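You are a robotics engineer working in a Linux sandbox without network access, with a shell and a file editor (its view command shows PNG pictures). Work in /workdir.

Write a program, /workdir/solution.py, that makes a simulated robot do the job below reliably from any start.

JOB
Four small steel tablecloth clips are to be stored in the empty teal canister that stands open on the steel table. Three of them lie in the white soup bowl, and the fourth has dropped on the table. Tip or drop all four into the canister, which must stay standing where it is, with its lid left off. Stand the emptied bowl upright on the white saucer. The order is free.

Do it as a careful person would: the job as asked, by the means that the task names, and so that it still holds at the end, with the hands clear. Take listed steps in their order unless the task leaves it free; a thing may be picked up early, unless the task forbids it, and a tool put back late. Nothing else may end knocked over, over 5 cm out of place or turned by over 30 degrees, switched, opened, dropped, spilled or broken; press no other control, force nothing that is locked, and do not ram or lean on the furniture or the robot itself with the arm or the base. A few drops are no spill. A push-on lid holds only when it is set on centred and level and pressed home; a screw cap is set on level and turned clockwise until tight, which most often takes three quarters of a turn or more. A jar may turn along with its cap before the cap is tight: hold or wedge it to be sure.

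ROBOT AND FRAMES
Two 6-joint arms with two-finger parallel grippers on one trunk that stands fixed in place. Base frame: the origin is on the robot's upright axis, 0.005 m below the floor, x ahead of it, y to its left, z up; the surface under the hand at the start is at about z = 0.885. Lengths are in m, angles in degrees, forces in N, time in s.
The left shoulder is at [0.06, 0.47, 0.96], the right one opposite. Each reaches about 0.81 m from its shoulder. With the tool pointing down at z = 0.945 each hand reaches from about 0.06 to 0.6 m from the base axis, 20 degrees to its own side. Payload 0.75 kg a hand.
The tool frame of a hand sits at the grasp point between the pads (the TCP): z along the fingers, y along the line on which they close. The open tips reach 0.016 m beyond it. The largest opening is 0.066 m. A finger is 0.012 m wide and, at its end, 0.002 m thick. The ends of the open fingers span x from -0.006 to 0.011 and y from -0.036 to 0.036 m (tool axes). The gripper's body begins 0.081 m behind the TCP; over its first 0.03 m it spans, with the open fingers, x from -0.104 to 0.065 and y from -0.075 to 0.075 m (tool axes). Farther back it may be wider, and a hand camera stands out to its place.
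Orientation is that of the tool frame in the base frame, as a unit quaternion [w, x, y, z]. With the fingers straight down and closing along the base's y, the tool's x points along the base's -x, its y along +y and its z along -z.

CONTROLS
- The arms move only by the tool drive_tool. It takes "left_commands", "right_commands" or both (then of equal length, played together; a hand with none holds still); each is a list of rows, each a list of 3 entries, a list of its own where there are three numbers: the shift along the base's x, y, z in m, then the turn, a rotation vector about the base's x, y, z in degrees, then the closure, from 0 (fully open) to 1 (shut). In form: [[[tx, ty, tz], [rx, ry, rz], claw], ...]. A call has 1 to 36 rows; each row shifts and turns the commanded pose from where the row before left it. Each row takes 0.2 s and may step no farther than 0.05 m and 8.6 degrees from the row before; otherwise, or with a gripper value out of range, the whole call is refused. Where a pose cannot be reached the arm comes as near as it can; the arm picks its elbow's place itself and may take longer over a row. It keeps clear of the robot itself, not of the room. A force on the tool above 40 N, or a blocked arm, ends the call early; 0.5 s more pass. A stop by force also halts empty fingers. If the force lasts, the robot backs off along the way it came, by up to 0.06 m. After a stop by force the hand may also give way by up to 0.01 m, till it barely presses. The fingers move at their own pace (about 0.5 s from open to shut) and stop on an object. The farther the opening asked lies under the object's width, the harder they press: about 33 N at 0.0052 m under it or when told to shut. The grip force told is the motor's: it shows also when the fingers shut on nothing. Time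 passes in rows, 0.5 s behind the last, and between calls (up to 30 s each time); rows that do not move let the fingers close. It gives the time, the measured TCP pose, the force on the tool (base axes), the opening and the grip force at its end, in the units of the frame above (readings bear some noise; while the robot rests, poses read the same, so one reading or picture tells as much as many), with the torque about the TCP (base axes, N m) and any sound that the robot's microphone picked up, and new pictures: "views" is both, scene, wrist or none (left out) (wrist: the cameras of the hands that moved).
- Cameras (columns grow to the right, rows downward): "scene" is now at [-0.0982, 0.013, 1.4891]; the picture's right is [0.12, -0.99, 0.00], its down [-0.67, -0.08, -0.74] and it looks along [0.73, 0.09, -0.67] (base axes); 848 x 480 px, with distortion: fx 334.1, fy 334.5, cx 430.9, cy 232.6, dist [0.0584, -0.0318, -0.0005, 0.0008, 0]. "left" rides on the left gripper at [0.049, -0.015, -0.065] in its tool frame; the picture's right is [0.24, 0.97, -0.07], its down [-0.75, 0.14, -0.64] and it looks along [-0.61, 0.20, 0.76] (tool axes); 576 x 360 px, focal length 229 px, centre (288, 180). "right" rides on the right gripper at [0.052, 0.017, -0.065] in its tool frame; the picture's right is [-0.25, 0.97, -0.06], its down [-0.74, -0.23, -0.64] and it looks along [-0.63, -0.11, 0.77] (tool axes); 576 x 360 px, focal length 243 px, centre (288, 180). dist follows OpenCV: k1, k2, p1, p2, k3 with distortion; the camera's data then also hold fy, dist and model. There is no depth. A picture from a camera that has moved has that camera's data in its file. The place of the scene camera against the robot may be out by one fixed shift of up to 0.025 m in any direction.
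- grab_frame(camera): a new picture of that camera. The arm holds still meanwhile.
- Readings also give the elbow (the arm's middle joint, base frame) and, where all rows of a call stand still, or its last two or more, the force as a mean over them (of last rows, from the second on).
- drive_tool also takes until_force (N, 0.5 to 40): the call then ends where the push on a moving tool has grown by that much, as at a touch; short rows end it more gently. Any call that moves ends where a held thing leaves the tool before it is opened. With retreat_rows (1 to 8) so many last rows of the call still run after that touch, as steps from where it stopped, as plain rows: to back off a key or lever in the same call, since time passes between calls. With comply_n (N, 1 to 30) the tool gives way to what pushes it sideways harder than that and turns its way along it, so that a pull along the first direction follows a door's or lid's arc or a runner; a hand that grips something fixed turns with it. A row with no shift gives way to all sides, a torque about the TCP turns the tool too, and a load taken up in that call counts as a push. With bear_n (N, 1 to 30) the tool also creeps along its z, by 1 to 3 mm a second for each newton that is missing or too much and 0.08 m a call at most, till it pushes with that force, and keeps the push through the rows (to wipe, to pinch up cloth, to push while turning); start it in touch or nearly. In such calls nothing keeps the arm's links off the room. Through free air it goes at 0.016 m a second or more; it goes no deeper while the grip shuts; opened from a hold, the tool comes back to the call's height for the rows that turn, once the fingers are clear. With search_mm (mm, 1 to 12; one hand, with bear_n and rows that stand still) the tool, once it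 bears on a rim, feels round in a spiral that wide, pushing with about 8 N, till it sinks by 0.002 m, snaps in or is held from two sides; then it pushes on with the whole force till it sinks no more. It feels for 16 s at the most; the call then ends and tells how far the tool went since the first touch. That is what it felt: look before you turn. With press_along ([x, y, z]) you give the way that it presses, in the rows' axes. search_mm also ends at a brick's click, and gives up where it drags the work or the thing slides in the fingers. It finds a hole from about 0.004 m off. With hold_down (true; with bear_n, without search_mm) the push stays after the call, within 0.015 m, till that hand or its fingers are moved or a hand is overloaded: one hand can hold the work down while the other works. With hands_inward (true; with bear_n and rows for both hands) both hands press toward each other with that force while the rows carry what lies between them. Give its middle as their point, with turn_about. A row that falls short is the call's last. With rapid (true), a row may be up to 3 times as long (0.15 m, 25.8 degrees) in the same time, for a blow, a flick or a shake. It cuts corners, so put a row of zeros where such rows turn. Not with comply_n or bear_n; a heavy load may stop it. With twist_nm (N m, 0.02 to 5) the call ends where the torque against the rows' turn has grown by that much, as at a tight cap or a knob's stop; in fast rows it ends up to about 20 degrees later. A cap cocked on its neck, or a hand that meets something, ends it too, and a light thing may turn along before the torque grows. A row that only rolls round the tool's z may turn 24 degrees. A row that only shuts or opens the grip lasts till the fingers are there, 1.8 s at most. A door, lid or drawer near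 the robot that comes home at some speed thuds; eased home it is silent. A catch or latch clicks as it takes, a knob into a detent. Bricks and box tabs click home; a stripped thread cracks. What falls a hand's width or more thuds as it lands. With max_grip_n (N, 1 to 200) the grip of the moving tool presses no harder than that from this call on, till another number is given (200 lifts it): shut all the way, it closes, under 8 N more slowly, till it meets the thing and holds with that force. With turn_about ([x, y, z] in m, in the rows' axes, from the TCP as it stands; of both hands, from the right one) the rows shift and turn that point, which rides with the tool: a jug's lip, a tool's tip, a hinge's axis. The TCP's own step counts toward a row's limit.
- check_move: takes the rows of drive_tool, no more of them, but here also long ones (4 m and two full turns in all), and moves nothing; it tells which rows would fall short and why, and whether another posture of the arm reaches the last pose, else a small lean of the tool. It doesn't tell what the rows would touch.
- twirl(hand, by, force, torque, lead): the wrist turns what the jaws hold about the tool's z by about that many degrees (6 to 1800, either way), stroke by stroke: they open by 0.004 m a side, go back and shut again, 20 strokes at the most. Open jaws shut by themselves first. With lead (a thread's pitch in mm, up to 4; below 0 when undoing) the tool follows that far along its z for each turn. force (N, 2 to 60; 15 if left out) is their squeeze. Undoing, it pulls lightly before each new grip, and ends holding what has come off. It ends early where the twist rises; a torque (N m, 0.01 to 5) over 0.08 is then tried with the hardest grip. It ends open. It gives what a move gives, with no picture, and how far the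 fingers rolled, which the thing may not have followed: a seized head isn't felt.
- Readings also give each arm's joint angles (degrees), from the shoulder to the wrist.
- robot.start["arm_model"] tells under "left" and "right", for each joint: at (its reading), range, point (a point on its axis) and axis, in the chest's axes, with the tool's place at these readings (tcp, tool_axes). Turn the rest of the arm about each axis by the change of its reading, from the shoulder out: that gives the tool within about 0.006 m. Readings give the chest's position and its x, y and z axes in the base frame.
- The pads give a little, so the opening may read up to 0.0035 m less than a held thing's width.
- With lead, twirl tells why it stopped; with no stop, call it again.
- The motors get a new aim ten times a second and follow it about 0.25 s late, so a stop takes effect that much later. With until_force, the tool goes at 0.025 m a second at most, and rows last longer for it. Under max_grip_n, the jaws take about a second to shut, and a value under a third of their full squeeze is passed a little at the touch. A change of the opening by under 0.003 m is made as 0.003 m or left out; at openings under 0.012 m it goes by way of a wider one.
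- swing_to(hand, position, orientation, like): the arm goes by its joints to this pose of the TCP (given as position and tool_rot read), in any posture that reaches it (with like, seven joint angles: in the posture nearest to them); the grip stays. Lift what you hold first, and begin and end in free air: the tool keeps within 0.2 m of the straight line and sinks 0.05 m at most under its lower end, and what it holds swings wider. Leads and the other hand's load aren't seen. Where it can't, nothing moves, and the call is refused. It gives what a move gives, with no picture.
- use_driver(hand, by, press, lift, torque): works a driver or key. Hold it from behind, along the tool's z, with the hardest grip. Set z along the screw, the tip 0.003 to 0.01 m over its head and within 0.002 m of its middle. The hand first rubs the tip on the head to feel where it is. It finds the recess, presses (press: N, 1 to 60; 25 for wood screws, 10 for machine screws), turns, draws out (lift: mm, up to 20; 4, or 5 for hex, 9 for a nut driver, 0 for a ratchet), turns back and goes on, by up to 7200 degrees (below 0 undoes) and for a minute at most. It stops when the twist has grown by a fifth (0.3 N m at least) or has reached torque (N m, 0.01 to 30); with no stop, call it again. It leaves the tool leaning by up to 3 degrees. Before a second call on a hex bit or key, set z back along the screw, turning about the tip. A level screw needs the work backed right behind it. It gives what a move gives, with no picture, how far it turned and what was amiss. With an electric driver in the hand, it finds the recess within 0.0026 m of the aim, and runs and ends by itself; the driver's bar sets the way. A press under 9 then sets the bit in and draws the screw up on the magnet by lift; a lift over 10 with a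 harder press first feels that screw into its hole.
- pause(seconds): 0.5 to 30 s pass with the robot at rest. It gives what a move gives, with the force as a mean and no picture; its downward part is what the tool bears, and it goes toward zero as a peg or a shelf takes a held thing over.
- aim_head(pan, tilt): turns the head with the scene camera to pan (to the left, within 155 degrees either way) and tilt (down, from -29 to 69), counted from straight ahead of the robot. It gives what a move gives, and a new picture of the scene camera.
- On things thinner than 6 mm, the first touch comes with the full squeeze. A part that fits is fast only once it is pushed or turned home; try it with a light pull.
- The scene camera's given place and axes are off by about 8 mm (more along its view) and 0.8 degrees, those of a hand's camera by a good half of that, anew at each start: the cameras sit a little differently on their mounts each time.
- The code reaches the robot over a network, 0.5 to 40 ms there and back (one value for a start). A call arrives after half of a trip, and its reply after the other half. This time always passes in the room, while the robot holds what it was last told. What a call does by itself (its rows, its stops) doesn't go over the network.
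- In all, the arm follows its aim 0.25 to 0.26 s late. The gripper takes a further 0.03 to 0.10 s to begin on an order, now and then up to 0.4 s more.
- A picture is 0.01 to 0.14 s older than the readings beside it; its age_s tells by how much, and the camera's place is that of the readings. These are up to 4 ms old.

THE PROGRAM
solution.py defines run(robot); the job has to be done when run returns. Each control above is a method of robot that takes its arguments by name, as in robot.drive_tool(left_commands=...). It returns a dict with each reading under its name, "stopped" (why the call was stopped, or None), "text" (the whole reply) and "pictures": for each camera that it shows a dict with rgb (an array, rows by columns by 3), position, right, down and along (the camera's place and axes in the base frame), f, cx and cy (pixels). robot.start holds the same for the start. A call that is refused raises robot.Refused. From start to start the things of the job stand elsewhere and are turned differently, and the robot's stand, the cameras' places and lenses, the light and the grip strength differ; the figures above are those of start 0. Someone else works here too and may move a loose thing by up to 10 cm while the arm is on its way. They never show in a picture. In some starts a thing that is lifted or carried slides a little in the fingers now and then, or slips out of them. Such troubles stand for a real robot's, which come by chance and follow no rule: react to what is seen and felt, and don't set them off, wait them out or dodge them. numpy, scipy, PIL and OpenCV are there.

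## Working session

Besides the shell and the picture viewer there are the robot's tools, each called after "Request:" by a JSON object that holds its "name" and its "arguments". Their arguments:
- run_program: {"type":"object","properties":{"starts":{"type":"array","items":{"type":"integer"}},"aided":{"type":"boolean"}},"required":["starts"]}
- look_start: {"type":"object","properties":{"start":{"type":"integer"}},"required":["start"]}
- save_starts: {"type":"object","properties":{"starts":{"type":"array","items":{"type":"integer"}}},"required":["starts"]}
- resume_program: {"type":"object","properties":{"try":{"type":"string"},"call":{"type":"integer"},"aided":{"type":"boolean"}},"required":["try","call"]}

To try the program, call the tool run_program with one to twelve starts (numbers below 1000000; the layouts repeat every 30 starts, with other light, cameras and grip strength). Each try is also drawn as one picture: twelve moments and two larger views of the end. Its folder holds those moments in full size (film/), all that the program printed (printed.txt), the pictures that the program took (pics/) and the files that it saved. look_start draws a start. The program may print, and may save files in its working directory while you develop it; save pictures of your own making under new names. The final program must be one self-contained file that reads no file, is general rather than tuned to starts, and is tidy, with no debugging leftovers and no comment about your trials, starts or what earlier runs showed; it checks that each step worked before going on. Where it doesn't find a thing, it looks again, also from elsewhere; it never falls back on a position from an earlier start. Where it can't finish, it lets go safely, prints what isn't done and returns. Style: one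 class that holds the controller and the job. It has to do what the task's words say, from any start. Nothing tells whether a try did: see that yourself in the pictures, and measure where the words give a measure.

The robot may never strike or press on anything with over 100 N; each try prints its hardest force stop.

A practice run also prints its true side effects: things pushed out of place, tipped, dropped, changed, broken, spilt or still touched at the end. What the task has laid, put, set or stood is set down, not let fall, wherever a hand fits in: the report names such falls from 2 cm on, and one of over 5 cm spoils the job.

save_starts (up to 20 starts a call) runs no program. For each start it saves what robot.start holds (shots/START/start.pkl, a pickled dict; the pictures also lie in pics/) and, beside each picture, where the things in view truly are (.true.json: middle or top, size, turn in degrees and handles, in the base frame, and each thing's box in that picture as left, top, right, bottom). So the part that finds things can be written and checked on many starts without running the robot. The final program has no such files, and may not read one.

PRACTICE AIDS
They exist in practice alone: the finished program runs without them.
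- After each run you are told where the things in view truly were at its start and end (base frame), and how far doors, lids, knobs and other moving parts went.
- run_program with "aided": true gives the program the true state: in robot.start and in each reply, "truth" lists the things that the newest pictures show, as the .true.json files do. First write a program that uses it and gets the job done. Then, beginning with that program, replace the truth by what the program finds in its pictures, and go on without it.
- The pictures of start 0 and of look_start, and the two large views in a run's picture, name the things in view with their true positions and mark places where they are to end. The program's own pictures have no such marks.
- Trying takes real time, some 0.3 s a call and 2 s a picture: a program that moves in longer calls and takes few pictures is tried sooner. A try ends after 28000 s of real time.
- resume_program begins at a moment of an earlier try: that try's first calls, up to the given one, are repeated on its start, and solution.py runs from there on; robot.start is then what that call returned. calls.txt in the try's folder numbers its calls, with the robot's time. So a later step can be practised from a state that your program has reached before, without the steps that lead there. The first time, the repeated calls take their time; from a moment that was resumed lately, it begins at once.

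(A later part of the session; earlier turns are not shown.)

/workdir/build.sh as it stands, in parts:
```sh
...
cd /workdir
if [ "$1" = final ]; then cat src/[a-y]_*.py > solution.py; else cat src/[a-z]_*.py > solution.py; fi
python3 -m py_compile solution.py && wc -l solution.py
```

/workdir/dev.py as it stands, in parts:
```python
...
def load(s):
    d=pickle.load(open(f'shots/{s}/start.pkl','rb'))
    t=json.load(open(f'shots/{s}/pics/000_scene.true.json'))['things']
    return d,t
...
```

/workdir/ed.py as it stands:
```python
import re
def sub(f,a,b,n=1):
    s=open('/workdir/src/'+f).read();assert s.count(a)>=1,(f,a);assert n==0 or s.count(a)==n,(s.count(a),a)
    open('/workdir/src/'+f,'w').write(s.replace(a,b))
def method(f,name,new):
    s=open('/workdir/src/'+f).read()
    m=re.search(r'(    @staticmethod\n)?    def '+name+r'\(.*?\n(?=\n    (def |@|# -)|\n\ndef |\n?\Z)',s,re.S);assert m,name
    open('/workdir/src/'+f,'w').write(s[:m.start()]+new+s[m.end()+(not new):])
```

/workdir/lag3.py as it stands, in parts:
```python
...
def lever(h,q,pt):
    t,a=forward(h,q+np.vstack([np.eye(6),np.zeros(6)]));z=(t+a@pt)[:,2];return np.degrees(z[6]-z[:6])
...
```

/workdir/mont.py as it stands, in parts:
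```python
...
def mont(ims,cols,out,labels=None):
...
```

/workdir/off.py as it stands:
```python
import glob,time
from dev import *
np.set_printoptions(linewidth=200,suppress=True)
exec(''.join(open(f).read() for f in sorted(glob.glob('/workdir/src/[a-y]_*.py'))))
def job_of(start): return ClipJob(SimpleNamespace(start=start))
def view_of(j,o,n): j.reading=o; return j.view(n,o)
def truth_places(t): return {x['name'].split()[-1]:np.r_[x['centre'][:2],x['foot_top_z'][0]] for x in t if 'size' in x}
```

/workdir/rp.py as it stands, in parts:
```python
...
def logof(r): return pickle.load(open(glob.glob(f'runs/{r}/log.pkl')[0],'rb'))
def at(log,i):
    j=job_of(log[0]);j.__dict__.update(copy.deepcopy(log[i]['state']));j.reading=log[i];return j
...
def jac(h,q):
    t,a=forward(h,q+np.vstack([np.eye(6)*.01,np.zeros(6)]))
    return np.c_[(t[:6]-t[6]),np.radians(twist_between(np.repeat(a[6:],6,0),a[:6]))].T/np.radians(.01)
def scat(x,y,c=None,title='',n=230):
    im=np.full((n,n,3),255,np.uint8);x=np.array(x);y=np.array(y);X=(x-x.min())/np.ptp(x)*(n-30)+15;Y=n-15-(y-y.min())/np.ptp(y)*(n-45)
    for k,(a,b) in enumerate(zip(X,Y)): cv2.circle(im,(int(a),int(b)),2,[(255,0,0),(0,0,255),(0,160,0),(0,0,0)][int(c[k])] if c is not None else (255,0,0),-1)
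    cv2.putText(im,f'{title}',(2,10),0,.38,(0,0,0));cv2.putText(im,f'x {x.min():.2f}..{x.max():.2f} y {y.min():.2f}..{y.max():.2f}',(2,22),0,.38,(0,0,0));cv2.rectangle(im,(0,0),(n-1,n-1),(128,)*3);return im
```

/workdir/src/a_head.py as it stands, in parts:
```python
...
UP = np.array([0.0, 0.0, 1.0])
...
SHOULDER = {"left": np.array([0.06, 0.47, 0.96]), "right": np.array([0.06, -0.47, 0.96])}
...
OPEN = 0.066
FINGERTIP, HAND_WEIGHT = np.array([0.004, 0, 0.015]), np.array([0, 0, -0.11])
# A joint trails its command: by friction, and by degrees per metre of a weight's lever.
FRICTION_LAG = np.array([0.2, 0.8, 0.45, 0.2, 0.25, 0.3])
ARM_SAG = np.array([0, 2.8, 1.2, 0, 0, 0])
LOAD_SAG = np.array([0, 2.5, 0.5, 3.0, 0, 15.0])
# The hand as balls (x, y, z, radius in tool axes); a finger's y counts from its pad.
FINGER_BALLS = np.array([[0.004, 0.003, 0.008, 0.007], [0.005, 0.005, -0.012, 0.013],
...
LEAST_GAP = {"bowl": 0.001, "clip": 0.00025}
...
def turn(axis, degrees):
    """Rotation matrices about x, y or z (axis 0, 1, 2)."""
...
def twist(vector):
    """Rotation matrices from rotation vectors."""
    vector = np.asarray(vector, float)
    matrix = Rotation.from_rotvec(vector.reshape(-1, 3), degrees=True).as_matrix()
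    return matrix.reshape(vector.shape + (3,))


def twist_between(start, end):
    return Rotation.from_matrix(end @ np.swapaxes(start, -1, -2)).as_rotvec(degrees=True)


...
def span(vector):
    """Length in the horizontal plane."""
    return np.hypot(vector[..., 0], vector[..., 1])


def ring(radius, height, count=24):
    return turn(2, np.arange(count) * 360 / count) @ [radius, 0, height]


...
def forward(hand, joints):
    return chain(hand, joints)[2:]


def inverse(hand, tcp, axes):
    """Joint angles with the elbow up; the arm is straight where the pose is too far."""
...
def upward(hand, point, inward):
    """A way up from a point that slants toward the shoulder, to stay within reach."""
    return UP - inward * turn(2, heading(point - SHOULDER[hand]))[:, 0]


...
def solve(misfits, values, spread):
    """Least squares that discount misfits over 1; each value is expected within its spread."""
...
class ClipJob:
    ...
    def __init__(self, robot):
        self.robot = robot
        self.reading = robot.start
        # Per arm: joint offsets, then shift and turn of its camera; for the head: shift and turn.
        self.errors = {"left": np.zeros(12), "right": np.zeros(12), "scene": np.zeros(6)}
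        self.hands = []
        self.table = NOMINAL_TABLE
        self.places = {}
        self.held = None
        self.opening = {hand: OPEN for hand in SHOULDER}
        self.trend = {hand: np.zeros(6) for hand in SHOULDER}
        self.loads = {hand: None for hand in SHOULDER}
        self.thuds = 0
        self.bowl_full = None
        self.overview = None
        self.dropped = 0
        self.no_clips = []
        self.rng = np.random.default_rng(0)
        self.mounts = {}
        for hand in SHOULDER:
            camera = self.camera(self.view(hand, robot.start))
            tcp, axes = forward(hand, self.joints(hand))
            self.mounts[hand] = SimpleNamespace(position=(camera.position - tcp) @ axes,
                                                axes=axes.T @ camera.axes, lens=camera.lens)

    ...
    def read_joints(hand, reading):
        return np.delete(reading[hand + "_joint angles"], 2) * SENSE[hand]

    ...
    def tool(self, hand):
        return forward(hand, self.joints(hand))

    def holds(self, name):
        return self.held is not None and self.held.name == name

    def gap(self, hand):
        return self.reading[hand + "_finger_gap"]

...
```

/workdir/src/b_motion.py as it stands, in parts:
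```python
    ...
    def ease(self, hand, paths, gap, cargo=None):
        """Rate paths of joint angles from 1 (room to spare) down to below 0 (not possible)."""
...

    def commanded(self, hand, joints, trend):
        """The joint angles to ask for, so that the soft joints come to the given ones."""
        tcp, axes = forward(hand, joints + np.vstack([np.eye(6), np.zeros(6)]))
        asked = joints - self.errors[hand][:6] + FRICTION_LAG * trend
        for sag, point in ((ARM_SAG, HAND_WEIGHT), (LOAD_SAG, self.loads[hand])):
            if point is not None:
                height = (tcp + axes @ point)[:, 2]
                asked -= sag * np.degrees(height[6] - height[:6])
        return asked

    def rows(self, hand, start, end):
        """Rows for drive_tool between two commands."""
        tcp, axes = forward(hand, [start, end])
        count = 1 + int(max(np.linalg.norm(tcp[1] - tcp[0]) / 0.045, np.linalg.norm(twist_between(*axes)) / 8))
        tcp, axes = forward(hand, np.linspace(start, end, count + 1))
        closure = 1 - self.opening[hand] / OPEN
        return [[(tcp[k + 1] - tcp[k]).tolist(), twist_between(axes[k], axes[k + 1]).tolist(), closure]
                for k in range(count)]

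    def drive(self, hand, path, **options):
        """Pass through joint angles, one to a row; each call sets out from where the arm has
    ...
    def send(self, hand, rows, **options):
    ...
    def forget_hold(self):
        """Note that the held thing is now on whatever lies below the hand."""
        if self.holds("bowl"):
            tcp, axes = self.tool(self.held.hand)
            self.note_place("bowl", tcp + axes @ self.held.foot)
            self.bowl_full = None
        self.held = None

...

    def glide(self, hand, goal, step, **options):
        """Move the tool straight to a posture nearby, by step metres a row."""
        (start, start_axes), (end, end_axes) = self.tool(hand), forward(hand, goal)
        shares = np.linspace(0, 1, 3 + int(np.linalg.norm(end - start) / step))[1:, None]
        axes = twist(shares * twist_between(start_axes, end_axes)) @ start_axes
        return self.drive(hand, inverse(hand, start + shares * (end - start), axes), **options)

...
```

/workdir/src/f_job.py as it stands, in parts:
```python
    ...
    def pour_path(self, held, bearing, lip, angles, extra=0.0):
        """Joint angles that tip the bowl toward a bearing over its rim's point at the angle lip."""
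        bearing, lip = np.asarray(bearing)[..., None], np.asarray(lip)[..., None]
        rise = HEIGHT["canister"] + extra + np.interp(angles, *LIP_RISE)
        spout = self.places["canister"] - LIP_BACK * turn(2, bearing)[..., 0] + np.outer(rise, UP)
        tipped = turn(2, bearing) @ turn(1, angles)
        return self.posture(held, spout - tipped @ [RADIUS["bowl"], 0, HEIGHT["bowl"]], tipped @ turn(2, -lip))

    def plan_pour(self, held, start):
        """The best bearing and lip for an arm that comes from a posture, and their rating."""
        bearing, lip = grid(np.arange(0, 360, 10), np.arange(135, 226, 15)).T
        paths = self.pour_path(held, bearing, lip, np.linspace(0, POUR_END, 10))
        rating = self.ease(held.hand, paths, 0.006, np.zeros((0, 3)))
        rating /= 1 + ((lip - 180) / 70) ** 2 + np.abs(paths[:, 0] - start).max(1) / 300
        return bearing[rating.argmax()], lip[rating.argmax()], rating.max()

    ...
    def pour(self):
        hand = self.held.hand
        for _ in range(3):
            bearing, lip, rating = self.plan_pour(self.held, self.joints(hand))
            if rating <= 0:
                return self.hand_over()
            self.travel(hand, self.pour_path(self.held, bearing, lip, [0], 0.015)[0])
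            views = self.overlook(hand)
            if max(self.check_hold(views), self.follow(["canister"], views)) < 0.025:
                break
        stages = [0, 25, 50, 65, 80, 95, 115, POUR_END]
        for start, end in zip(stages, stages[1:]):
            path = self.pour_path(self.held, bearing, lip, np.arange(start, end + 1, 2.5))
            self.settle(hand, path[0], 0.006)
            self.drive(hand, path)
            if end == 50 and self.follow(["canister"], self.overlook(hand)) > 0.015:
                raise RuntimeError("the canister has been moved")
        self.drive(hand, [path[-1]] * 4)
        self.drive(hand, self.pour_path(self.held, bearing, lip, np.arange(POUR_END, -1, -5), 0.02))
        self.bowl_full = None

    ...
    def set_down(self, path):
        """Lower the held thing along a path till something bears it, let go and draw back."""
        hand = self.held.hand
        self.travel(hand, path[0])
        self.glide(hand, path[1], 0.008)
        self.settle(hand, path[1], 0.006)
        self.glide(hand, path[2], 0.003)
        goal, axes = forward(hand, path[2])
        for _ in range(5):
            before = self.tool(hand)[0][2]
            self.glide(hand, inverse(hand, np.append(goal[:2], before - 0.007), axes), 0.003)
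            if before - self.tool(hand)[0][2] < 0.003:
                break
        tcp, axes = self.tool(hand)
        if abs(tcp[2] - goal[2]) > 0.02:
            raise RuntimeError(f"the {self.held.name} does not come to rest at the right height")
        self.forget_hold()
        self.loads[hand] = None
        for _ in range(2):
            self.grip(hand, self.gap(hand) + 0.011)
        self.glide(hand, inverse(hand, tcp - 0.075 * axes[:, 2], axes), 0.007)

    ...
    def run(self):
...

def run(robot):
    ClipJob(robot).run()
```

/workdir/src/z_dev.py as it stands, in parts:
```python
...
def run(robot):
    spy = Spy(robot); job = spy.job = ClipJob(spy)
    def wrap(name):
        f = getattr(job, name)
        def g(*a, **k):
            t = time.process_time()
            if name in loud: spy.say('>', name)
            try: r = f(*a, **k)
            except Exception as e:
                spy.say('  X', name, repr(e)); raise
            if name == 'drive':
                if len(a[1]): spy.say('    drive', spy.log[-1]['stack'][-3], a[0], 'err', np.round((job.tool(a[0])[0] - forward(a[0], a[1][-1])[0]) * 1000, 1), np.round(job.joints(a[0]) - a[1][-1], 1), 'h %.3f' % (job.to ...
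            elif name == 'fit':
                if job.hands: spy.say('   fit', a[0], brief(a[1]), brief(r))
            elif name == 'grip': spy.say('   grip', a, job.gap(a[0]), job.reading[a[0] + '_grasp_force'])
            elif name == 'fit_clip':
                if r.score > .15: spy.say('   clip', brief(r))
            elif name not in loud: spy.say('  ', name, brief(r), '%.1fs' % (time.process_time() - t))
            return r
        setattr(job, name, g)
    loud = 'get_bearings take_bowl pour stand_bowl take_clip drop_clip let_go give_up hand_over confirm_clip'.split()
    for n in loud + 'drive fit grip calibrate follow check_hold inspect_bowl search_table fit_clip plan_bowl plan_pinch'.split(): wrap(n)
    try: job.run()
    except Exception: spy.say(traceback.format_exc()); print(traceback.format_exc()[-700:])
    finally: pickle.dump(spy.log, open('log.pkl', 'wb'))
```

View /workdir/v/a.png

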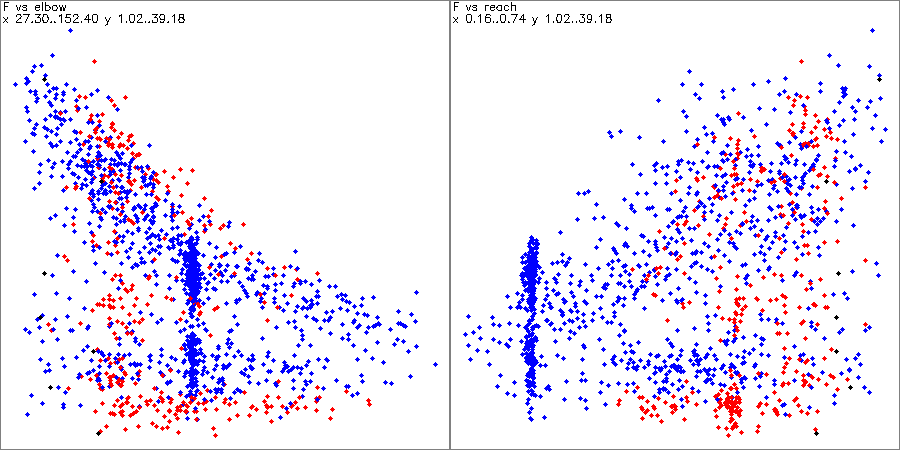

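```bash
cd /workdir && python3 - <<'E'
from ed import *
sub('a_head.py','''# A joint trails its command: by friction, and by degrees per metre of a weight's lever.
FRICTION_LAG = np.array([0.2, 0.8, 0.45, 0.2, 0.25, 0.3])
ARM_SAG = np.array([0, 2.8, 1.2, 0, 0, 0])
LOAD_SAG = np.array([0, 2.5, 0.5, 3.0, 0, 15.0])
''','''# A joint sags by some degrees per metre of a weight's lever, and trails its command by
# friction, which grows with a share of that sag.
ARM_SAG = np.array([0, 2.8, 1.2, 3.7, 1.8, 0])
LOAD_SAG = np.array([0, 1.0, 0.6, 3.5, 2.7, 12.0])
FRICTION_LAG = np.array([0.16, 0.15, 0.35, 0.13, 0.22, 0.2])
FRICTION_SHARE = np.array([0, 0.72, 0.25, 0.25, 0, 0])
''')
sub('a_head.py','self.loads = {hand: None for hand in SHOULDER}','self.leads = {hand: np.zeros(6) for hand in SHOULDER}')
method('b_motion.py','commanded','''    def lead(self, hand, joints):
        """By how much a command has to be ahead for the soft joints to come to these angles."""
        tcp, axes = forward(hand, joints + np.vstack([np.eye(6), np.zeros(6)]))
        weights = [(ARM_SAG, HAND_WEIGHT)]
        if self.holds("bowl") and self.held.hand == hand:
            weights.append((LOAD_SAG, self.held.middle))
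        sag = 0
        for softness, point in weights:
            height = (tcp + axes @ point)[:, 2]
            sag = sag + softness * np.degrees(height[6] - height[:6])
        return self.trend[hand] * (FRICTION_LAG + FRICTION_SHARE * np.abs(sag)) - sag
''')
method('b_motion.py','drive','''    def drive(self, hand, path):
        """Pass through joint angles, one to a row; each call sets out from where the arm has
        truly got to."""
        path = list(path)
        while path:
            joints, rows = self.joints(hand), []
            while path and len(rows) < 28:
                before = joints + self.leads[hand]
                self.trend[hand] = np.clip(self.trend[hand] + (path[0] - joints) / 0.25, -1, 1)
                joints = path.pop(0)
                self.leads[hand] = self.lead(hand, joints)
                rows += self.rows(hand, before, joints + self.leads[hand])
            self.send(hand, rows)
''')
method('b_motion.py','rows','''    def rows(self, hand, start, end):
        """Rows for drive_tool between two commands."""
        start, end = np.array([start, end]) - self.errors[hand][:6]
        tcp, axes = forward(hand, [start, end])
        count = 1 + int(max(np.linalg.norm(tcp[1] - tcp[0]) / 0.045, np.linalg.norm(twist_between(*axes)) / 8))
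        tcp, axes = forward(hand, np.linspace(start, end, count + 1))
        closure = 1 - self.opening[hand] / OPEN
        return [[(tcp[k + 1] - tcp[k]).tolist(), twist_between(axes[k], axes[k + 1]).tolist(), closure]
                for k in range(count)]
''')
method('b_motion.py','send','''    def send(self, hand, rows):
        self.reading = self.robot.drive_tool(**{hand + "_commands": rows})
        self.thuds += self.reading["text"].count("thud")
        stopped, held = self.reading["stopped"], self.held
        if stopped:
            self.trend[hand], self.leads[hand] = np.array([0, 1, 1, 0, 0, 0.0]), np.zeros(6)
        if held and self.gap(held.hand) < LEAST_GAP[held.name]:
            self.forget_hold()
            raise RuntimeError(f"the {held.name} slipped out of the fingers")
        if stopped:
            raise RuntimeError(stopped)
''')
sub('b_motion.py','def glide(self, hand, goal, step, **options)','def glide(self, hand, goal, step)')
sub('b_motion.py','        return self.drive(hand, inverse(hand, start + shares * (end - start), axes), **options)','        self.drive(hand, inverse(hand, start + shares * (end - start), axes))')
sub('f_job.py','        self.loads[hand] = None\n','        self.leads[hand] = self.lead(hand, self.joints(hand))\n')
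sub('z_dev.py',"'loads'","'leads'")
sub('z_dev.py',"    try: job.run()\n","    try: main(job, spy)\n")
sub('z_dev.py',"def run(robot):\n","def main(job, spy): job.run()\ndef run(robot):\n")
E
cat > res.py <<'E'
# res.py RUN CALL < snippet (body using job, spy)
from rp import *
import base64,os,textwrap
r,i=sys.argv[1],int(sys.argv[2]);log=logof(r);j=at(log,i);nxt=log[min(i+1,len(log)-1)]['state']
st=dict(log[i]['state']);st.update({k:nxt[k] for k in('held','places','bowl_full','dropped','hands')})
if 'leads' not in st: st['leads']={h:j.lead(h,j.joints(h)) for h in SHOULDER}
st['mounts']=copy.deepcopy(j.mounts)
for m in st['mounts'].values(): m.lens=dict(m.lens,rgb=np.zeros(m.lens['rgb'].shape[:2]+(0,)))
os.system('./build.sh >/dev/null')
s=open('solution.py').read().replace('        self.mounts = {}\n        for hand in SHOULDER:','        for hand in ():')
s+='\nimport base64\ndef main(job, spy):\n    job.__dict__.update(pickle.loads(base64.b64decode(%r)))\n'%base64.b64encode(pickle.dumps(st))+textwrap.indent(sys.stdin.read(),'    ')
open('solution.py','w').write(s)
E
python3 res.py 007_start47 51 <<'E'
h='left';tcp,ax=job.tool(h)
def go(tag,f):
    try: f();r='ok'
    except RuntimeError as e: r=str(e)[:18]+str(e)[150:]
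    print(tag,r,job.joints(h)[1:3].round(1),round(job.tool(h)[0][2]-job.table,3),int(np.linalg.norm(job.reading['left_ft_force'])))
A=inverse(h,tcp+.08*upward(h,tcp,.1),ax);go('up',lambda:job.glide(h,A,.01))
B=inverse(h,tcp+.08*upward(h,tcp,.6),ax)
for step in(.02,.01,.005,.0025,.0012):
    go(f'in {step}',lambda:job.glide(h,B,step));go('out',lambda:job.glide(h,A,.01))
for n in(2,3,5):
    q=job.joints(h);top=(q+B)/2;top[1:3]=np.minimum(q,B)[1:3]-1;top[4]+=((q+B)/2-top)[1:3].sum()
    go(f'stair {n}',lambda:job.drive(h,[*np.linspace(q,top,n+1)[1:],*np.linspace(top,B,n+1)[1:]]));go('out',lambda:job.glide(h,A,.02))
E
```

```text
(no output)
```

Request:
{"name": "resume_program", "arguments": {"try": "007_start47", "call": 51, "aided": true}}

```text
start 47: the program ran to its end; ended at 136 s after 17 calls; force stops 16, the hardest at 40 N; side effects: used soup bowl is still touched; picture: runs/009_start47/film.png
truly, at the start (base frame, m): tablecloth clip middle [0.53, -0.074, 0.91], turned -120.0 degrees; canister middle [0.43, 0.117, 0.949], turned 147.0 degrees; tablecloth clip middle [0.515, -0.027, 0.92], turned -170.0 degrees; tablecloth clip middle [0.514, -0.051, 0.896], turned 0.0 degrees; tablecloth clip middle [0.344, 0.346, 0.888], turned 61.0 degrees; soup bowl middle [0.519, -0.051, 0.91], turned -83.0 degrees; saucer middle [0.637, 0.124, 0.889], turned -171.0 degrees; napkin middle [0.558, -0.339, 0.882], its own corners [[0.366, -0.158, 0.884], [0.381, -0.522, 0.882], [0.741, -0.513, 0.882], [0.726, -0.15, 0.883]], 100% lying open
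truly, at the end (base frame, m): tablecloth clip middle [0.518, -0.056, 0.981], turned -119.0 degrees; canister middle [0.43, 0.117, 0.949], turned 147.0 degrees; tablecloth clip middle [0.504, -0.011, 0.995], turned -170.0 degrees; tablecloth clip middle [0.5, -0.033, 0.97], turned 1.0 degrees; tablecloth clip middle [0.344, 0.346, 0.888], turned 61.0 degrees; soup bowl middle [0.507, -0.033, 0.983], turned -82.0 degrees; saucer middle [0.637, 0.124, 0.889], turned -171.0 degrees; napkin middle [0.558, -0.339, 0.882], its own corners [[0.366, -0.158, 0.884], [0.381, -0.522, 0.882], [0.741, -0.513, 0.882], [0.726, -0.15, 0.883]], 100% lying open; wine cork middle [0.648, 0.226, 0.902], turned -83.0 degrees; glass cloth middle [0.883, -0.009, 0.884], its own corners [[0.761, 0.068, 0.882], [0.761, 0.062, 0.884], [0.769, 0.064, 0.886], [0.771, 0.068, 0.888]], 26% lying open; lid middle [0.614, 0.343, 0.903], turned -83.0 degrees
up stopped in row 7 (sured one [46.7 44.9] 0.069 10
in 0.02 stopped in row 3 (sured one [46.6 47.1] 0.056 22
out ok [47. 34.] 0.128 35
in 0.01 stopped in row 2 (sured one [47.  34.8] 0.123 33
out stopped in row 4 (sured one [47.  34.8] 0.123 26
in 0.005 stopped in row 4 (sured one [46.9 36. ] 0.116 31
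out stopped in row 4 (sured one [46.9 35. ] 0.124 10
in 0.0025 stopped in row 4 (sured one [46.9 36.1] 0.116 25
out stopped in row 4 (sured one [46.8 36.1] 0.117 3
in 0.0012 stopped in row 6 (sured one [46.8 36.2] 0.117 9
out stopped in row 4 (sured one [46.8 36.3] 0.115 9
stair 2 stopped in row 4 (sured one [46.9 34.1] 0.118 5
out stopped in row 3 (sured one [46.8 35.9] 0.112 5
stair 3 stopped in row 4 (sured one [46.9 34.5] 0.112 13
out stopped in row 3 (sured one [46.8 35.1] 0.113 8
stair 5 stopped in row 4 (sured one [46.7 31.3] 0.13 10
out stopped in row 3 (sured one [46.4 34.3] 0.121 32
```

```bash
cd /workdir && cat > lag4.py <<'E'
from rp import *
from scipy.optimize import least_squares
D=pickle.load(open('lag.pkl','rb'));E=[]
def lever(h,q,pt):
    t,a=forward(h,q+np.vstack([np.eye(6),np.zeros(6)]));z=(t+a@pt)[:,2];return np.degrees(z[6]-z[:6])
for a,x in zip(D,D[1:]):
    if (a['run'],a['h'])!=(x['run'],x['h']) or x['stop'] or a['stop'] or 'set_down' in x['stack']: continue
    P=np.vstack([a['path'][-1],x['path']]);s=np.zeros(6)
    for m in np.diff(P,axis=0): s=np.clip(s+m/np.array([.5,2,1.2,.5,.5,.5]),-1,1)
    if (abs(s[1:3])<.97).any() or (abs(x['q']-a['q'])[1:3]<2).any(): continue
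    h=x['h'];g=lever(h,x['q'],HAND_WEIGHT);l=lever(h,x['q'],x['load']) if x['load'] is not None else 0*g
    E.append((jac(h,x['q']),s,g,l,x['W'],x['run']+h[0],x['q']))
J,S,G,L,W=[np.array([e[k] for e in E]) for k in range(5)];K=np.array([e[5] for e in E]);Q=np.array([e[6] for e in E])
def pred(p,mode):
    tau=S*(p[:6]+np.r_[0,p[6],p[7],0,0,0]*(abs(G)+p[8]*abs(L)))
    A=J*np.r_[1,1,1,[p[10]]*3][:,None] if mode else J[:,:3]
    F=np.linalg.solve(A@A.transpose(0,2,1)+p[9]**2*np.eye(A.shape[1]),A@-tau[...,None])[:,:3,0]
    return F-np.outer(L[:,1]!=0,UP)*p[11]
ims=[]
for mode in(0,1):
    r=least_squares(lambda p:(pred(p,mode)-W[:,:3]).ravel(),[.3,.5,.5,.2,.2,.2,3,2,.2,.05,.3,2],loss='soft_l1',f_scale=2);print(mode,r.x.round(3),r.fun.std())
    a,b=np.linalg.norm(pred(r.x,mode),axis=1),np.linalg.norm(W[:,:3],axis=1);ims.append(scat(a,b,(S[:,1]>0)*2+(S[:,2]>0),'',450))
print({k[9:]:round(np.percentile((b/a)[(K==k)&(a>12)],70),2) for k in sorted(set(K))})
mont(ims,2,'v/a.png')
E
python3 lag4.py; grep -h drive runs/009_start47/trace.txt | cut -c1-200 | head -4
```

```text
0 [ 0.323  0.138  5.856  0.471  0.109  4.685  5.735  0.645  0.609 -0.096  0.3    7.471] 5.202973691947498
1 [ 0.288  1.197  1.55   0.043  0.36   0.054  2.912  1.622  0.329 -0.047 47.317  4.501] 3.1822354009161553
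{'10l': np.float64(1.01), '10r': np.float64(1.12), '1l': np.float64(1.1), '1r': np.float64(1.07), '22l': np.float64(0.94), '22r': np.float64(0.99), '29l': np.float64(1.01), '29r': np.float64(0.95), '2l': np.float64(1.08), '2r': np.float64(1.05), '4l': np.float64(1.01), '4r': np.float64(1.12), '33l': np.float64(0.99), '33r': np.float64(1.08), '36l': np.float64(1.02), '36r': np.float64(1.0), '37l': np.float64(0.99), '37r': np.float64(1.0), '38l': np.float64(1.06), '38r': np.float64(1.0), '39l': np.float64(1.07), '39r': np.float64(1.0), '41l': np.float64(1.06), '41r': np.float64(1.07), '42l': np.float64(1.18), '42r': np.float64(1.05), '43l': np.float64(1.13), '43r': np.float64(1.04), '44l': np.float64(1.05), '44r': np.float64(1.1), '45l': np.float64(1.16), '45r': np.float64(1.07), '46l': np.float64(1.14), '46r': np.float64(1.2), '47l': np.float64(1.0), '47r': np.float64(0.95)}
[1]   X drive RuntimeError('stopped in row 7 (left hand): the force on the tool passed its limit at 40 N (the readings are from after the stop); the commanded pose is now the measured one')
[2]   X drive RuntimeError('stopped in row 3 (left hand): the force on the tool passed its limit at 40 N (the readings are from after the stop); the commanded pose is now the measured one')
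[3]     drive glide left err [ 5.8 -5.4 -3.9] [ 0.1  2.8 -4.3 -0.   1.2  0.3] h 0.128 gap 0.0078 F 35
[4]   X drive RuntimeError('stopped in row 2 (left hand): the force on the tool passed its limit at 40 N (the readings are from after the stop); the commanded pose is now the measured one')
```

View /workdir/v/a.png

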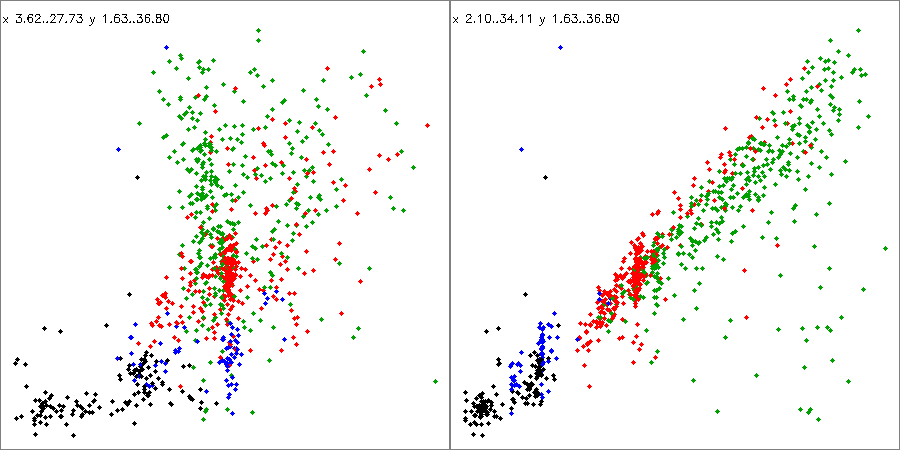

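```bash
cd /workdir && python3 - <<'E'
from rp import *
a=logof('007_start47');b=logof('009_start47');j=job_of(a[0]);h='left'
for log in (a[:68],a[:52]+b[1:8]):
  q=j.read_joints(h,log[0]);p,A=forward(h,q)
  for i,e in enumerate(log):
    rows=e.get('args',{}).get(h+'_commands')
    if not rows: continue
    if e['stopped']: rows=rows[:int(e['stopped'].split()[3])]
    for d,w,_ in rows: p=p+d;A=twist(w)@A
    q=j.read_joints(h,e);W=np.r_[e[h+'_ft_force'],e[h+'_wrist_torque']]
    if i>(43 if len(log)==68 else 51): print(i,e['t'],len(rows),bool(e['stopped']),q[1:3],'lag',(inverse(h,p,A)-q)[[1,2,4]].round(1),W)
    if e['stopped']: p,A=forward(h,q)
print(a[52]['text'][-600:])
E
```

```text
44 101.9 3 False [-17.8  81.3] lag [-1.2  1.2 -0.6] [10.8  -0.7  10.1   0.06 -0.46  0.07]
45 106.7 21 False [31.1 67.6] lag [ 0.9 -1.6 -0.5] [-12.2   15.4   -1.4    0.32   0.37   0.  ]
48 108.5 6 False [37.4 62.5] lag [ 1.2 -2.5  0.1] [-14.2   17.    -1.8    0.42   0.24   0.  ]
49 110.6 8 False [46.  52.5] lag [ 1.2 -2.6  0.4] [-18.9   23.4   -2.3   -0.3   -0.29  -0.01]
50 111.9 3 False [46.  52.5] lag [ 1.2 -2.6  0.4] [-8.2  10.2   1.3   0.16  0.22  0.  ]
51 113.6 6 False [46.  50.4] lag [-3.6 -2.7  0.2] [  7.5   -9.2  -15.1   -0.43  -0.1    0.  ]
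52 114.5 2 True [45.9 50.8] lag [-6.1 -0.1  0.1] [-6.1   5.6  -3.3   0.08  0.24 -0.06]
53 115.7 4 True [44.4 53. ] lag [-10.3   3.6   1.7] [-15.6   18.7   -5.1    0.38   0.41   0.06]
54 117.2 5 True [43.9 52.2] lag [-10.3   1.2   3.8] [-0.4   0.    1.1   0.28  0.35  0.05]
55 120.4 12 False [24.  80.1] lag [-2.2  0.7  0. ] [ 11.   -23.3   -3.3    0.06   0.36   0.13]
56 122.3 7 False [29.7 74.8] lag [ 0.7 -0.8  0. ] [-8.4  19.5  -4.3   0.3   0.45  0.25]
57 123.2 2 False [31.2 74.2] lag [ 0.6 -0.6  0.3] [-7.9  19.9  -4.2  -0.4   0.28 -0.02]
58 125.9 11 False [32.4 76.9] lag [ 1.2 -0.2  0.5] [ 1.7  -5.6   7.    0.59  0.24  0.27]
59 127.2 4 False [32.5 77.4] lag [ 1.6 -0.3  1.1] [ 0.8  -7.7   9.9   0.59  0.32  0.26]
60 128.6 3 False [32.9 77.5] lag [ 1.2 -0.4  1. ] [-3.9   6.1   2.1  -0.37 -0.18 -0.19]
61 129.9 3 False [32.9 77.5] lag [ 1.2 -0.4  1. ] [-2.4   5.4   3.   -0.35 -0.18 -0.24]
62 133.0 13 False [21.8 85.2] lag [-1.4  0.6  0.5] [  7.9  -19.5   -2.1   -0.26   0.05  -0.12]
63 134.1 3 False [20.1 81.5] lag [-1.3 -0.   0.3] [ 1.3  -1.   -9.1  -0.35 -0.17 -0.18]
66 145.7 20 False [-17.4  80.2] lag [-2.5  5.  -1.1] [12.4  -0.7  10.1   0.12 -0.42  0.14]
67 147.1 3 False [-17.4  80.2] lag [-2.5  5.  -1.1] [11.5   0.4   8.2   0.05 -0.46  0.11]
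52 115.5 7 True [46.1 46.1] lag [-5.8 -5.2  2.5] [ 6.6  -8.3   2.5   0.34  0.44  0.  ]
53 116.5 3 True [46.  48.3] lag [-10.5   4.9  -1.6] [-13.8   16.8   -6.6   -0.23  -0.05  -0.01]
54 119.0 10 False [46.4 35.2] lag [-7.   3.1 -1.5] [ 19.8  -26.5  -11.8   -0.39  -0.09   0.03]
55 119.8 2 True [46.4 36. ] lag [-12.4  13.   -5.8] [-19.1   24.3  -13.    -0.41  -0.12  -0.01]
56 121.1 4 True [46.4 36. ] lag [-7.   3.3 -1.7] [-15.5   18.3  -10.8   -0.37  -0.13  -0.03]
57 122.4 4 True [46.3 37.2] lag [-9.2  7.5 -4.1] [-17.1   23.   -12.6   -0.37  -0.12   0.  ]
58 123.8 4 True [46.3 36.2] lag [-6.9  3.1 -1.3] [ 6.2  -7.6   2.2  -0.13  0.06  0.01]
, -2.2, -5.7]
right_wrist_torque: [0.15, -0.29, 0.01]
right_finger_gap: 0.0659
right_grasp_force: 0.1
right_joint angles: [49.8, -13.4, 0.0, 69.4, -18.7, 87.0, -149.1]
right_elbow: [0.0531, -0.479, 1.266]
left joints allow a turn about the tool's z of: [150.0, -190.0]
chest position: [0.0, -0.0, 0.9598]
chest axes: [[1.0, 0.0, -0.0001], [0.0, 1.0, 0.0], [0.0001, 0.0, 1.0]]
head pan, tilt: [0.0, 45.1]
stops so far: 1, the hardest at 40 N
stopped in row 2 (left hand): the force on the tool passed its limit at 40 N (the readings are from after the stop); the commanded pose is now the measured one
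```

View /workdir/runs/009_start47/film.png

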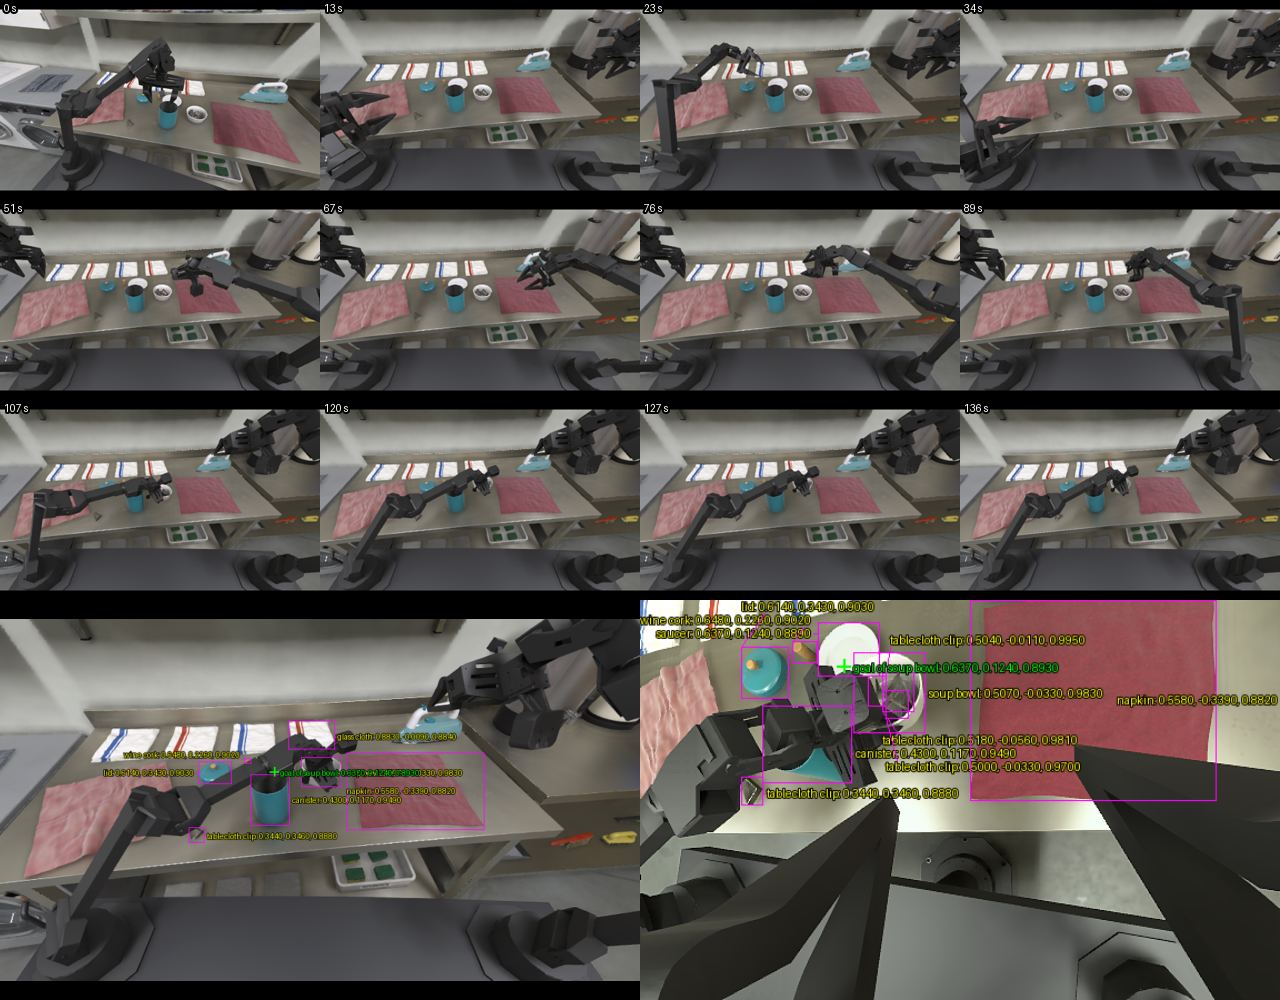

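```bash
cd /workdir && cat > lag5.py <<'E'
from rp import *
D=pickle.load(open('lag.pkl','rb'));E=[]
def lever(h,q,pt):
    t,a=forward(h,q+np.vstack([np.eye(6),np.zeros(6)]));z=(t+a@pt)[:,2];return np.degrees(z[6]-z[:6])
for a,x in zip(D,D[1:]):
    if (a['run'],a['h'])!=(x['run'],x['h']): continue
    h=x['h'];q=a['q']
    if x['path'][-1][1]-q[1]>-4.5 and not x['stop']: continue
    g=lever(h,q,HAND_WEIGHT)[1];l=lever(h,q,x['load'])[1] if x['load'] is not None else 0
    E.append((round(g+.38*l,3),round(g,3),round(l,3),x['run'][9:],x['i'],x['stack'][-4:-2],q[1:3].tolist(),x['q'][1:3].tolist(),round(x['path'][-1][1]-x['q'][1],1),x['stop']))
E.sort(reverse=True)
for e in E[:16]+[e for e in E if e[2]==0][:10]: print(*e)
print('loaded max at all',sorted([(round(lever(x['h'],x['q'],HAND_WEIGHT)[1]+.38*lever(x['h'],x['q'],x['load'])[1],2).item(),x['run'][9:]) for x in D if x['load'] is not None and x['stack'][-4:-2]==['set_down','travel']])[::-1])
E
python3 lag5.py
```

```text
0.869 0.609 0.684 47 52 ['take_bowl', 'glide'] [46.0, 50.4] [45.9, 50.8] -13.8 True
0.866 0.607 0.682 47 53 ['pour', 'travel'] [45.9, 50.8] [44.4, 53.0] -36.3 True
0.859 0.593 0.699 4 50 ['take_bowl', 'glide'] [42.8, 59.1] [41.6, 56.5] -3.7 False
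0.857 0.592 0.697 4 51 ['take_bowl', 'glide'] [41.6, 56.5] [32.8, 62.6] -4.0 False
0.852 0.599 0.666 47 54 ['pour', 'travel'] [44.4, 53.0] [43.9, 52.2] -35.8 True
0.838 0.592 0.646 47 55 ['set_down', 'travel'] [43.9, 52.2] [24.0, 80.1] -2.2 False
0.826 0.587 0.63 44 143 ['take_bowl', 'glide'] [41.7, 52.0] [33.6, 56.1] -3.0 False
0.824 0.585 0.628 44 188 ['take_bowl', 'glide'] [41.4, 52.5] [33.0, 56.9] -2.8 False
0.823 0.591 0.611 10 67 ['next_step', 'pour'] [52.5, 52.0] [28.8, 51.1] -2.5 False
0.818 0.563 0.67 4 52 ['pour', 'travel'] [32.8, 62.6] [0.8, 91.5] -2.1 False
0.789 0.56 0.603 44 144 ['pour', 'travel'] [33.6, 56.1] [17.5, 63.4] 0.7 False
0.787 0.542 0.643 44 96 ['take_bowl', 'glide'] [30.8, 75.6] [29.8, 72.4] -3.6 False
0.786 0.558 0.602 44 189 ['pour', 'travel'] [33.0, 56.9] [18.3, 62.1] 0.5 False
0.786 0.542 0.64 44 97 ['take_bowl', 'glide'] [29.8, 72.4] [21.0, 76.6] -3.2 False
0.784 0.556 0.6 44 118 ['set_down', 'travel'] [32.8, 57.1] [31.1, 61.0] -2.9 False
0.774 0.549 0.592 47 83 ['take_bowl', 'glide'] [33.6, 68.0] [25.2, 71.8] -2.7 False
0.646 0.646 0 41 135 ['look_from', 'travel'] [52.8, 34.1] [50.9, 36.1] -10.2 True
0.644 0.644 0 1 158 ['look_from', 'travel'] [49.7, 36.9] [46.4, 51.4] -1.3 False
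0.643 0.643 0 41 136 ['park', 'travel'] [50.9, 36.1] [-18.5, 84.3] -2.4 False
0.642 0.642 0 43 137 ['look_from', 'travel'] [50.4, 38.6] [44.3, 43.1] -2.8 False
0.64 0.64 0 1 155 ['park', 'travel'] [48.9, 36.4] [-17.6, 82.4] -0.8 False
0.64 0.64 0 1 139 ['look_from', 'travel'] [53.7, 33.3] [49.2, 37.2] -1.2 False
0.635 0.635 0 47 170 ['look_from', 'travel'] [49.2, 33.0] [45.0, 48.6] -2.3 False
0.635 0.635 0 29 80 ['set_down', 'glide'] [52.3, 42.9] [36.8, 63.7] -1.1 False
0.634 0.634 0 39 142 ['park', 'travel'] [50.4, 42.2] [-17.4, 81.5] -0.6 False
0.632 0.632 0 1 161 ['park', 'travel'] [46.4, 51.4] [-17.4, 79.9] -1.1 False
loaded max at all [(0.87, '29'), (0.83, '45'), (0.83, '22'), (0.82, '43'), (0.82, '39'), (0.81, '46'), (0.81, '2'), (0.8, '41'), (0.8, '37'), (0.8, '33'), (0.8, '10'), (0.79, '44'), (0.79, '1'), (0.78, '44'), (0.78, '44'), (0.78, '44'), (0.78, '42'), (0.78, '38'), (0.74, '4'), (0.74, '36'), (0.72, '47')]
```

```bash
cd /workdir && python3 - <<'E'
from off import *
prof=np.array([[0,0],[.04,0],[.052,.004],[.062,.057]])
P=np.vstack([ring(*(a+(b-a)*t),120) for a,b in zip(prof,prof[1:]) for t in np.linspace(0,1,30)])
for back in(.026,.036,.04):
    out=[]
    for a in(0,15,30,45,60,75,90,105,120,135,150,165):
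        Q=(P-[.062,0,.057])@turn(1,a).T-[back,0,0];m=(span(Q)>.046)&(span(Q)<.057);out.append(int(-Q[m,2].min()*1000))
    print(back,out)
E
python3 res.py 007_start44 100 <<'E'
h='right';bearing,lip,r=job.plan_pour(job.held,job.joints(h))
def see(tag):
    o=spy.grab_frame(camera='left');T=o['truth'];c=np.array([x for x in T if x['name']=='canister'][0]['centre'])+[0,0,.0675]
    print(tag,job.thuds,[(x['name'][0],((x['centre']-c)@turn(2,bearing)*1000).round().astype(int).tolist(),x['tilt']) for x in T if ('clip' in x['name'] and x['centre'][2]>1) or 'bowl' in x['name']])
print(bearing,lip,[job.ease(h,job.pour_path(job.held,bearing,lip,[a])[None],.006,np.zeros((0,3))).round(2).item() for a in range(135,181,5)])
st=[0,50,95,135,145,155,165]
for a,b in zip(st,st[1:]):
    job.drive(h,job.pour_path(job.held,bearing,lip,np.arange(a,b+1,2.5)));see(b)
E
```

```text
0.026 [57, 49, 35, 20, 10, 2, -3, -9, -15, -14, -10, -5]
0.036 [56, 43, 23, 13, 6, 1, -2, -4, -8, -9, -7, -4]
0.04 [55, 35, 19, 11, 5, 1, -1, -3, -5, -5, -5, -3]Traceback (most recent call last):
  File "/workdir/res.py", line 6, in <module>
    if 'leads' not in st: st['leads']={h:j.lead(h,j.joints(h)) for h in SHOULDER}
                                                  ~~~~~~~~^^^
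  File "<string>", line 243, in joints
  File "<string>", line 239, in read_joints
KeyError: 'left_joint angles'
```

Request:
{"name": "resume_program", "arguments": {"try": "007_start44", "call": 100, "aided": true}}

```text
start 44: the program ran to its end; ended at 229 s after 17 calls; force stops 0; side effects: used soup bowl is still touched; picture: runs/010_start44/film.png
truly, at the start (base frame, m): tablecloth clip middle [0.464, -0.274, 0.898], turned -132.0 degrees; canister middle [0.352, -0.031, 0.951], turned -100.0 degrees; tablecloth clip middle [0.474, -0.264, 0.911], turned -89.0 degrees; tablecloth clip middle [0.478, -0.247, 0.898], turned -13.0 degrees; tablecloth clip middle [0.378, 0.159, 0.89], turned -85.0 degrees; soup bowl middle [0.459, -0.258, 0.913], turned -95.0 degrees; saucer middle [0.629, -0.174, 0.892], turned 160.0 degrees; stained napkin middle [0.521, 0.418, 0.885], its own corners [[0.305, 0.539, 0.884], [0.395, 0.204, 0.884], [0.738, 0.295, 0.885], [0.647, 0.636, 0.886]], 99% lying open
truly, at the end (base frame, m): tablecloth clip middle [0.273, -0.009, 1.076], turned -128.0 degrees; canister middle [0.352, -0.03, 0.951], turned -100.0 degrees; tablecloth clip middle [0.378, 0.159, 0.89], turned -85.0 degrees; soup bowl middle [0.274, 0.011, 1.09], turned -102.0 degrees; saucer middle [0.629, -0.174, 0.892], turned 160.0 degrees
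up the bowl slipped o [13.2 19.2] 0.445 22
in 0.02 ok [ 7.5 17.1] 0.48 10
out ok [11.9 11.6] 0.477 4
in 0.01 ok [10.8 11.1] 0.482 3
out ok [11.9 10.7] 0.48 3
in 0.005 ok [ 9.8 12.8] 0.482 8
out ok [10.9 13.4] 0.478 6
in 0.0025 ok [ 8.5 14.8] 0.483 9
out ok [10.2 15.8] 0.475 10
in 0.0012 ok [ 8.3 15.1] 0.483 8
out ok [11.6 12.1] 0.478 5
stair 2 ok [11.6 12. ] 0.478 7
out ok [11.6 13.9] 0.473 5
stair 3 ok [ 5.  19.5] 0.488 4
out ok [11.  14.9] 0.474 13
stair 5 ok [ 9.6 12.2] 0.483 4
out ok [12. 12.] 0.477 5
```

```bash
cd /workdir && sed -i 's/nxt=log\[min(i+1,len(log)-1)\]/nxt=next((e for e in log[i+1:] if e["call"]=="drive_tool"),log[-1])/' res.py && python3 res.py 007_start44 98 <<'E' && echo built
h='right';bearing,lip,r=job.plan_pour(job.held,job.joints(h))
def see(tag):
    o=spy.grab_frame(camera='left');T=o['truth'];c=np.array([x for x in T if x['name']=='canister'][0]['centre'])+[0,0,.0675]
    print(tag,job.thuds,[(x['name'][0],((x['centre']-c)@turn(2,bearing)*1000).round().astype(int).tolist(),x['tilt']) for x in T if ('clip' in x['name'] and x['centre'][2]>1) or 'bowl' in x['name']])
print(bearing,lip,[job.ease(h,job.pour_path(job.held,bearing,lip,[a])[None],.006,np.zeros((0,3))).round(2).item() for a in range(135,181,5)])
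st=[0,50,95,135,145,155,165]
for a,b in zip(st,st[1:]):
    job.drive(h,job.pour_path(job.held,bearing,lip,np.arange(a,b+1,2.5)));see(b);spy.grab_frame(camera='right')
E
```

```text
built
```

Request:
{"name": "resume_program", "arguments": {"try": "007_start44", "call": 98, "aided": true}}

```text
start 44: the program ran to its end; ended at 216 s after 18 calls; force stops 0; side effects: used soup bowl tipped; used soup bowl is still touched; picture: runs/011_start44/film.png
truly, at the start (base frame, m): tablecloth clip middle [0.464, -0.274, 0.898], turned -132.0 degrees; canister middle [0.352, -0.031, 0.951], turned -100.0 degrees; tablecloth clip middle [0.474, -0.264, 0.911], turned -89.0 degrees; tablecloth clip middle [0.478, -0.247, 0.898], turned -13.0 degrees; tablecloth clip middle [0.378, 0.159, 0.89], turned -85.0 degrees; soup bowl middle [0.459, -0.258, 0.913], turned -95.0 degrees; saucer middle [0.629, -0.174, 0.892], turned 160.0 degrees; stained napkin middle [0.521, 0.418, 0.885], its own corners [[0.305, 0.539, 0.884], [0.395, 0.204, 0.884], [0.738, 0.295, 0.885], [0.647, 0.636, 0.886]], 99% lying open
truly, at the end (base frame, m): canister middle [0.352, -0.03, 0.951], turned -100.0 degrees; tablecloth clip middle [0.378, 0.159, 0.89], turned -85.0 degrees; soup bowl middle [0.376, -0.042, 1.072], turned -139.0 degrees; saucer middle [0.629, -0.174, 0.892], turned 160.0 degrees; wine cork middle [0.641, -0.013, 0.905], turned -95.0 degrees; lid middle [0.631, 0.109, 0.906], turned -95.0 degrees
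330.0 180.0 [1.0, 0.92, 0.81, 0.75, 0.49, -0.36, -1.19, -1.98, -2.73, -3.43]
50 0 [('t', [-93, -20, 54], 49), ('t', [-89, 17, 50], 51), ('s', [-89, -3, 70], 50)]
95 0 [('t', [-63, -19, 68], 94), ('t', [-64, 19, 62], 96), ('s', [-49, -2, 76], 95)]
135 0 [('t', [-17, -17, 76], 128), ('t', [-20, 21, 72], 131), ('s', [0, 0, 75], 130)]
145 0 [('t', [-4, -15, 74], 139), ('t', [-7, 22, 70], 141), ('s', [13, 2, 70], 140)]
155 0 [('t', [2, -17, 70], 148), ('t', [-2, 21, 66], 150), ('s', [18, 0, 62], 150)]
165 0 [('t', [13, -16, 62], 158), ('t', [8, 22, 62], 161), ('s', [27, 2, 54], 160)]
```

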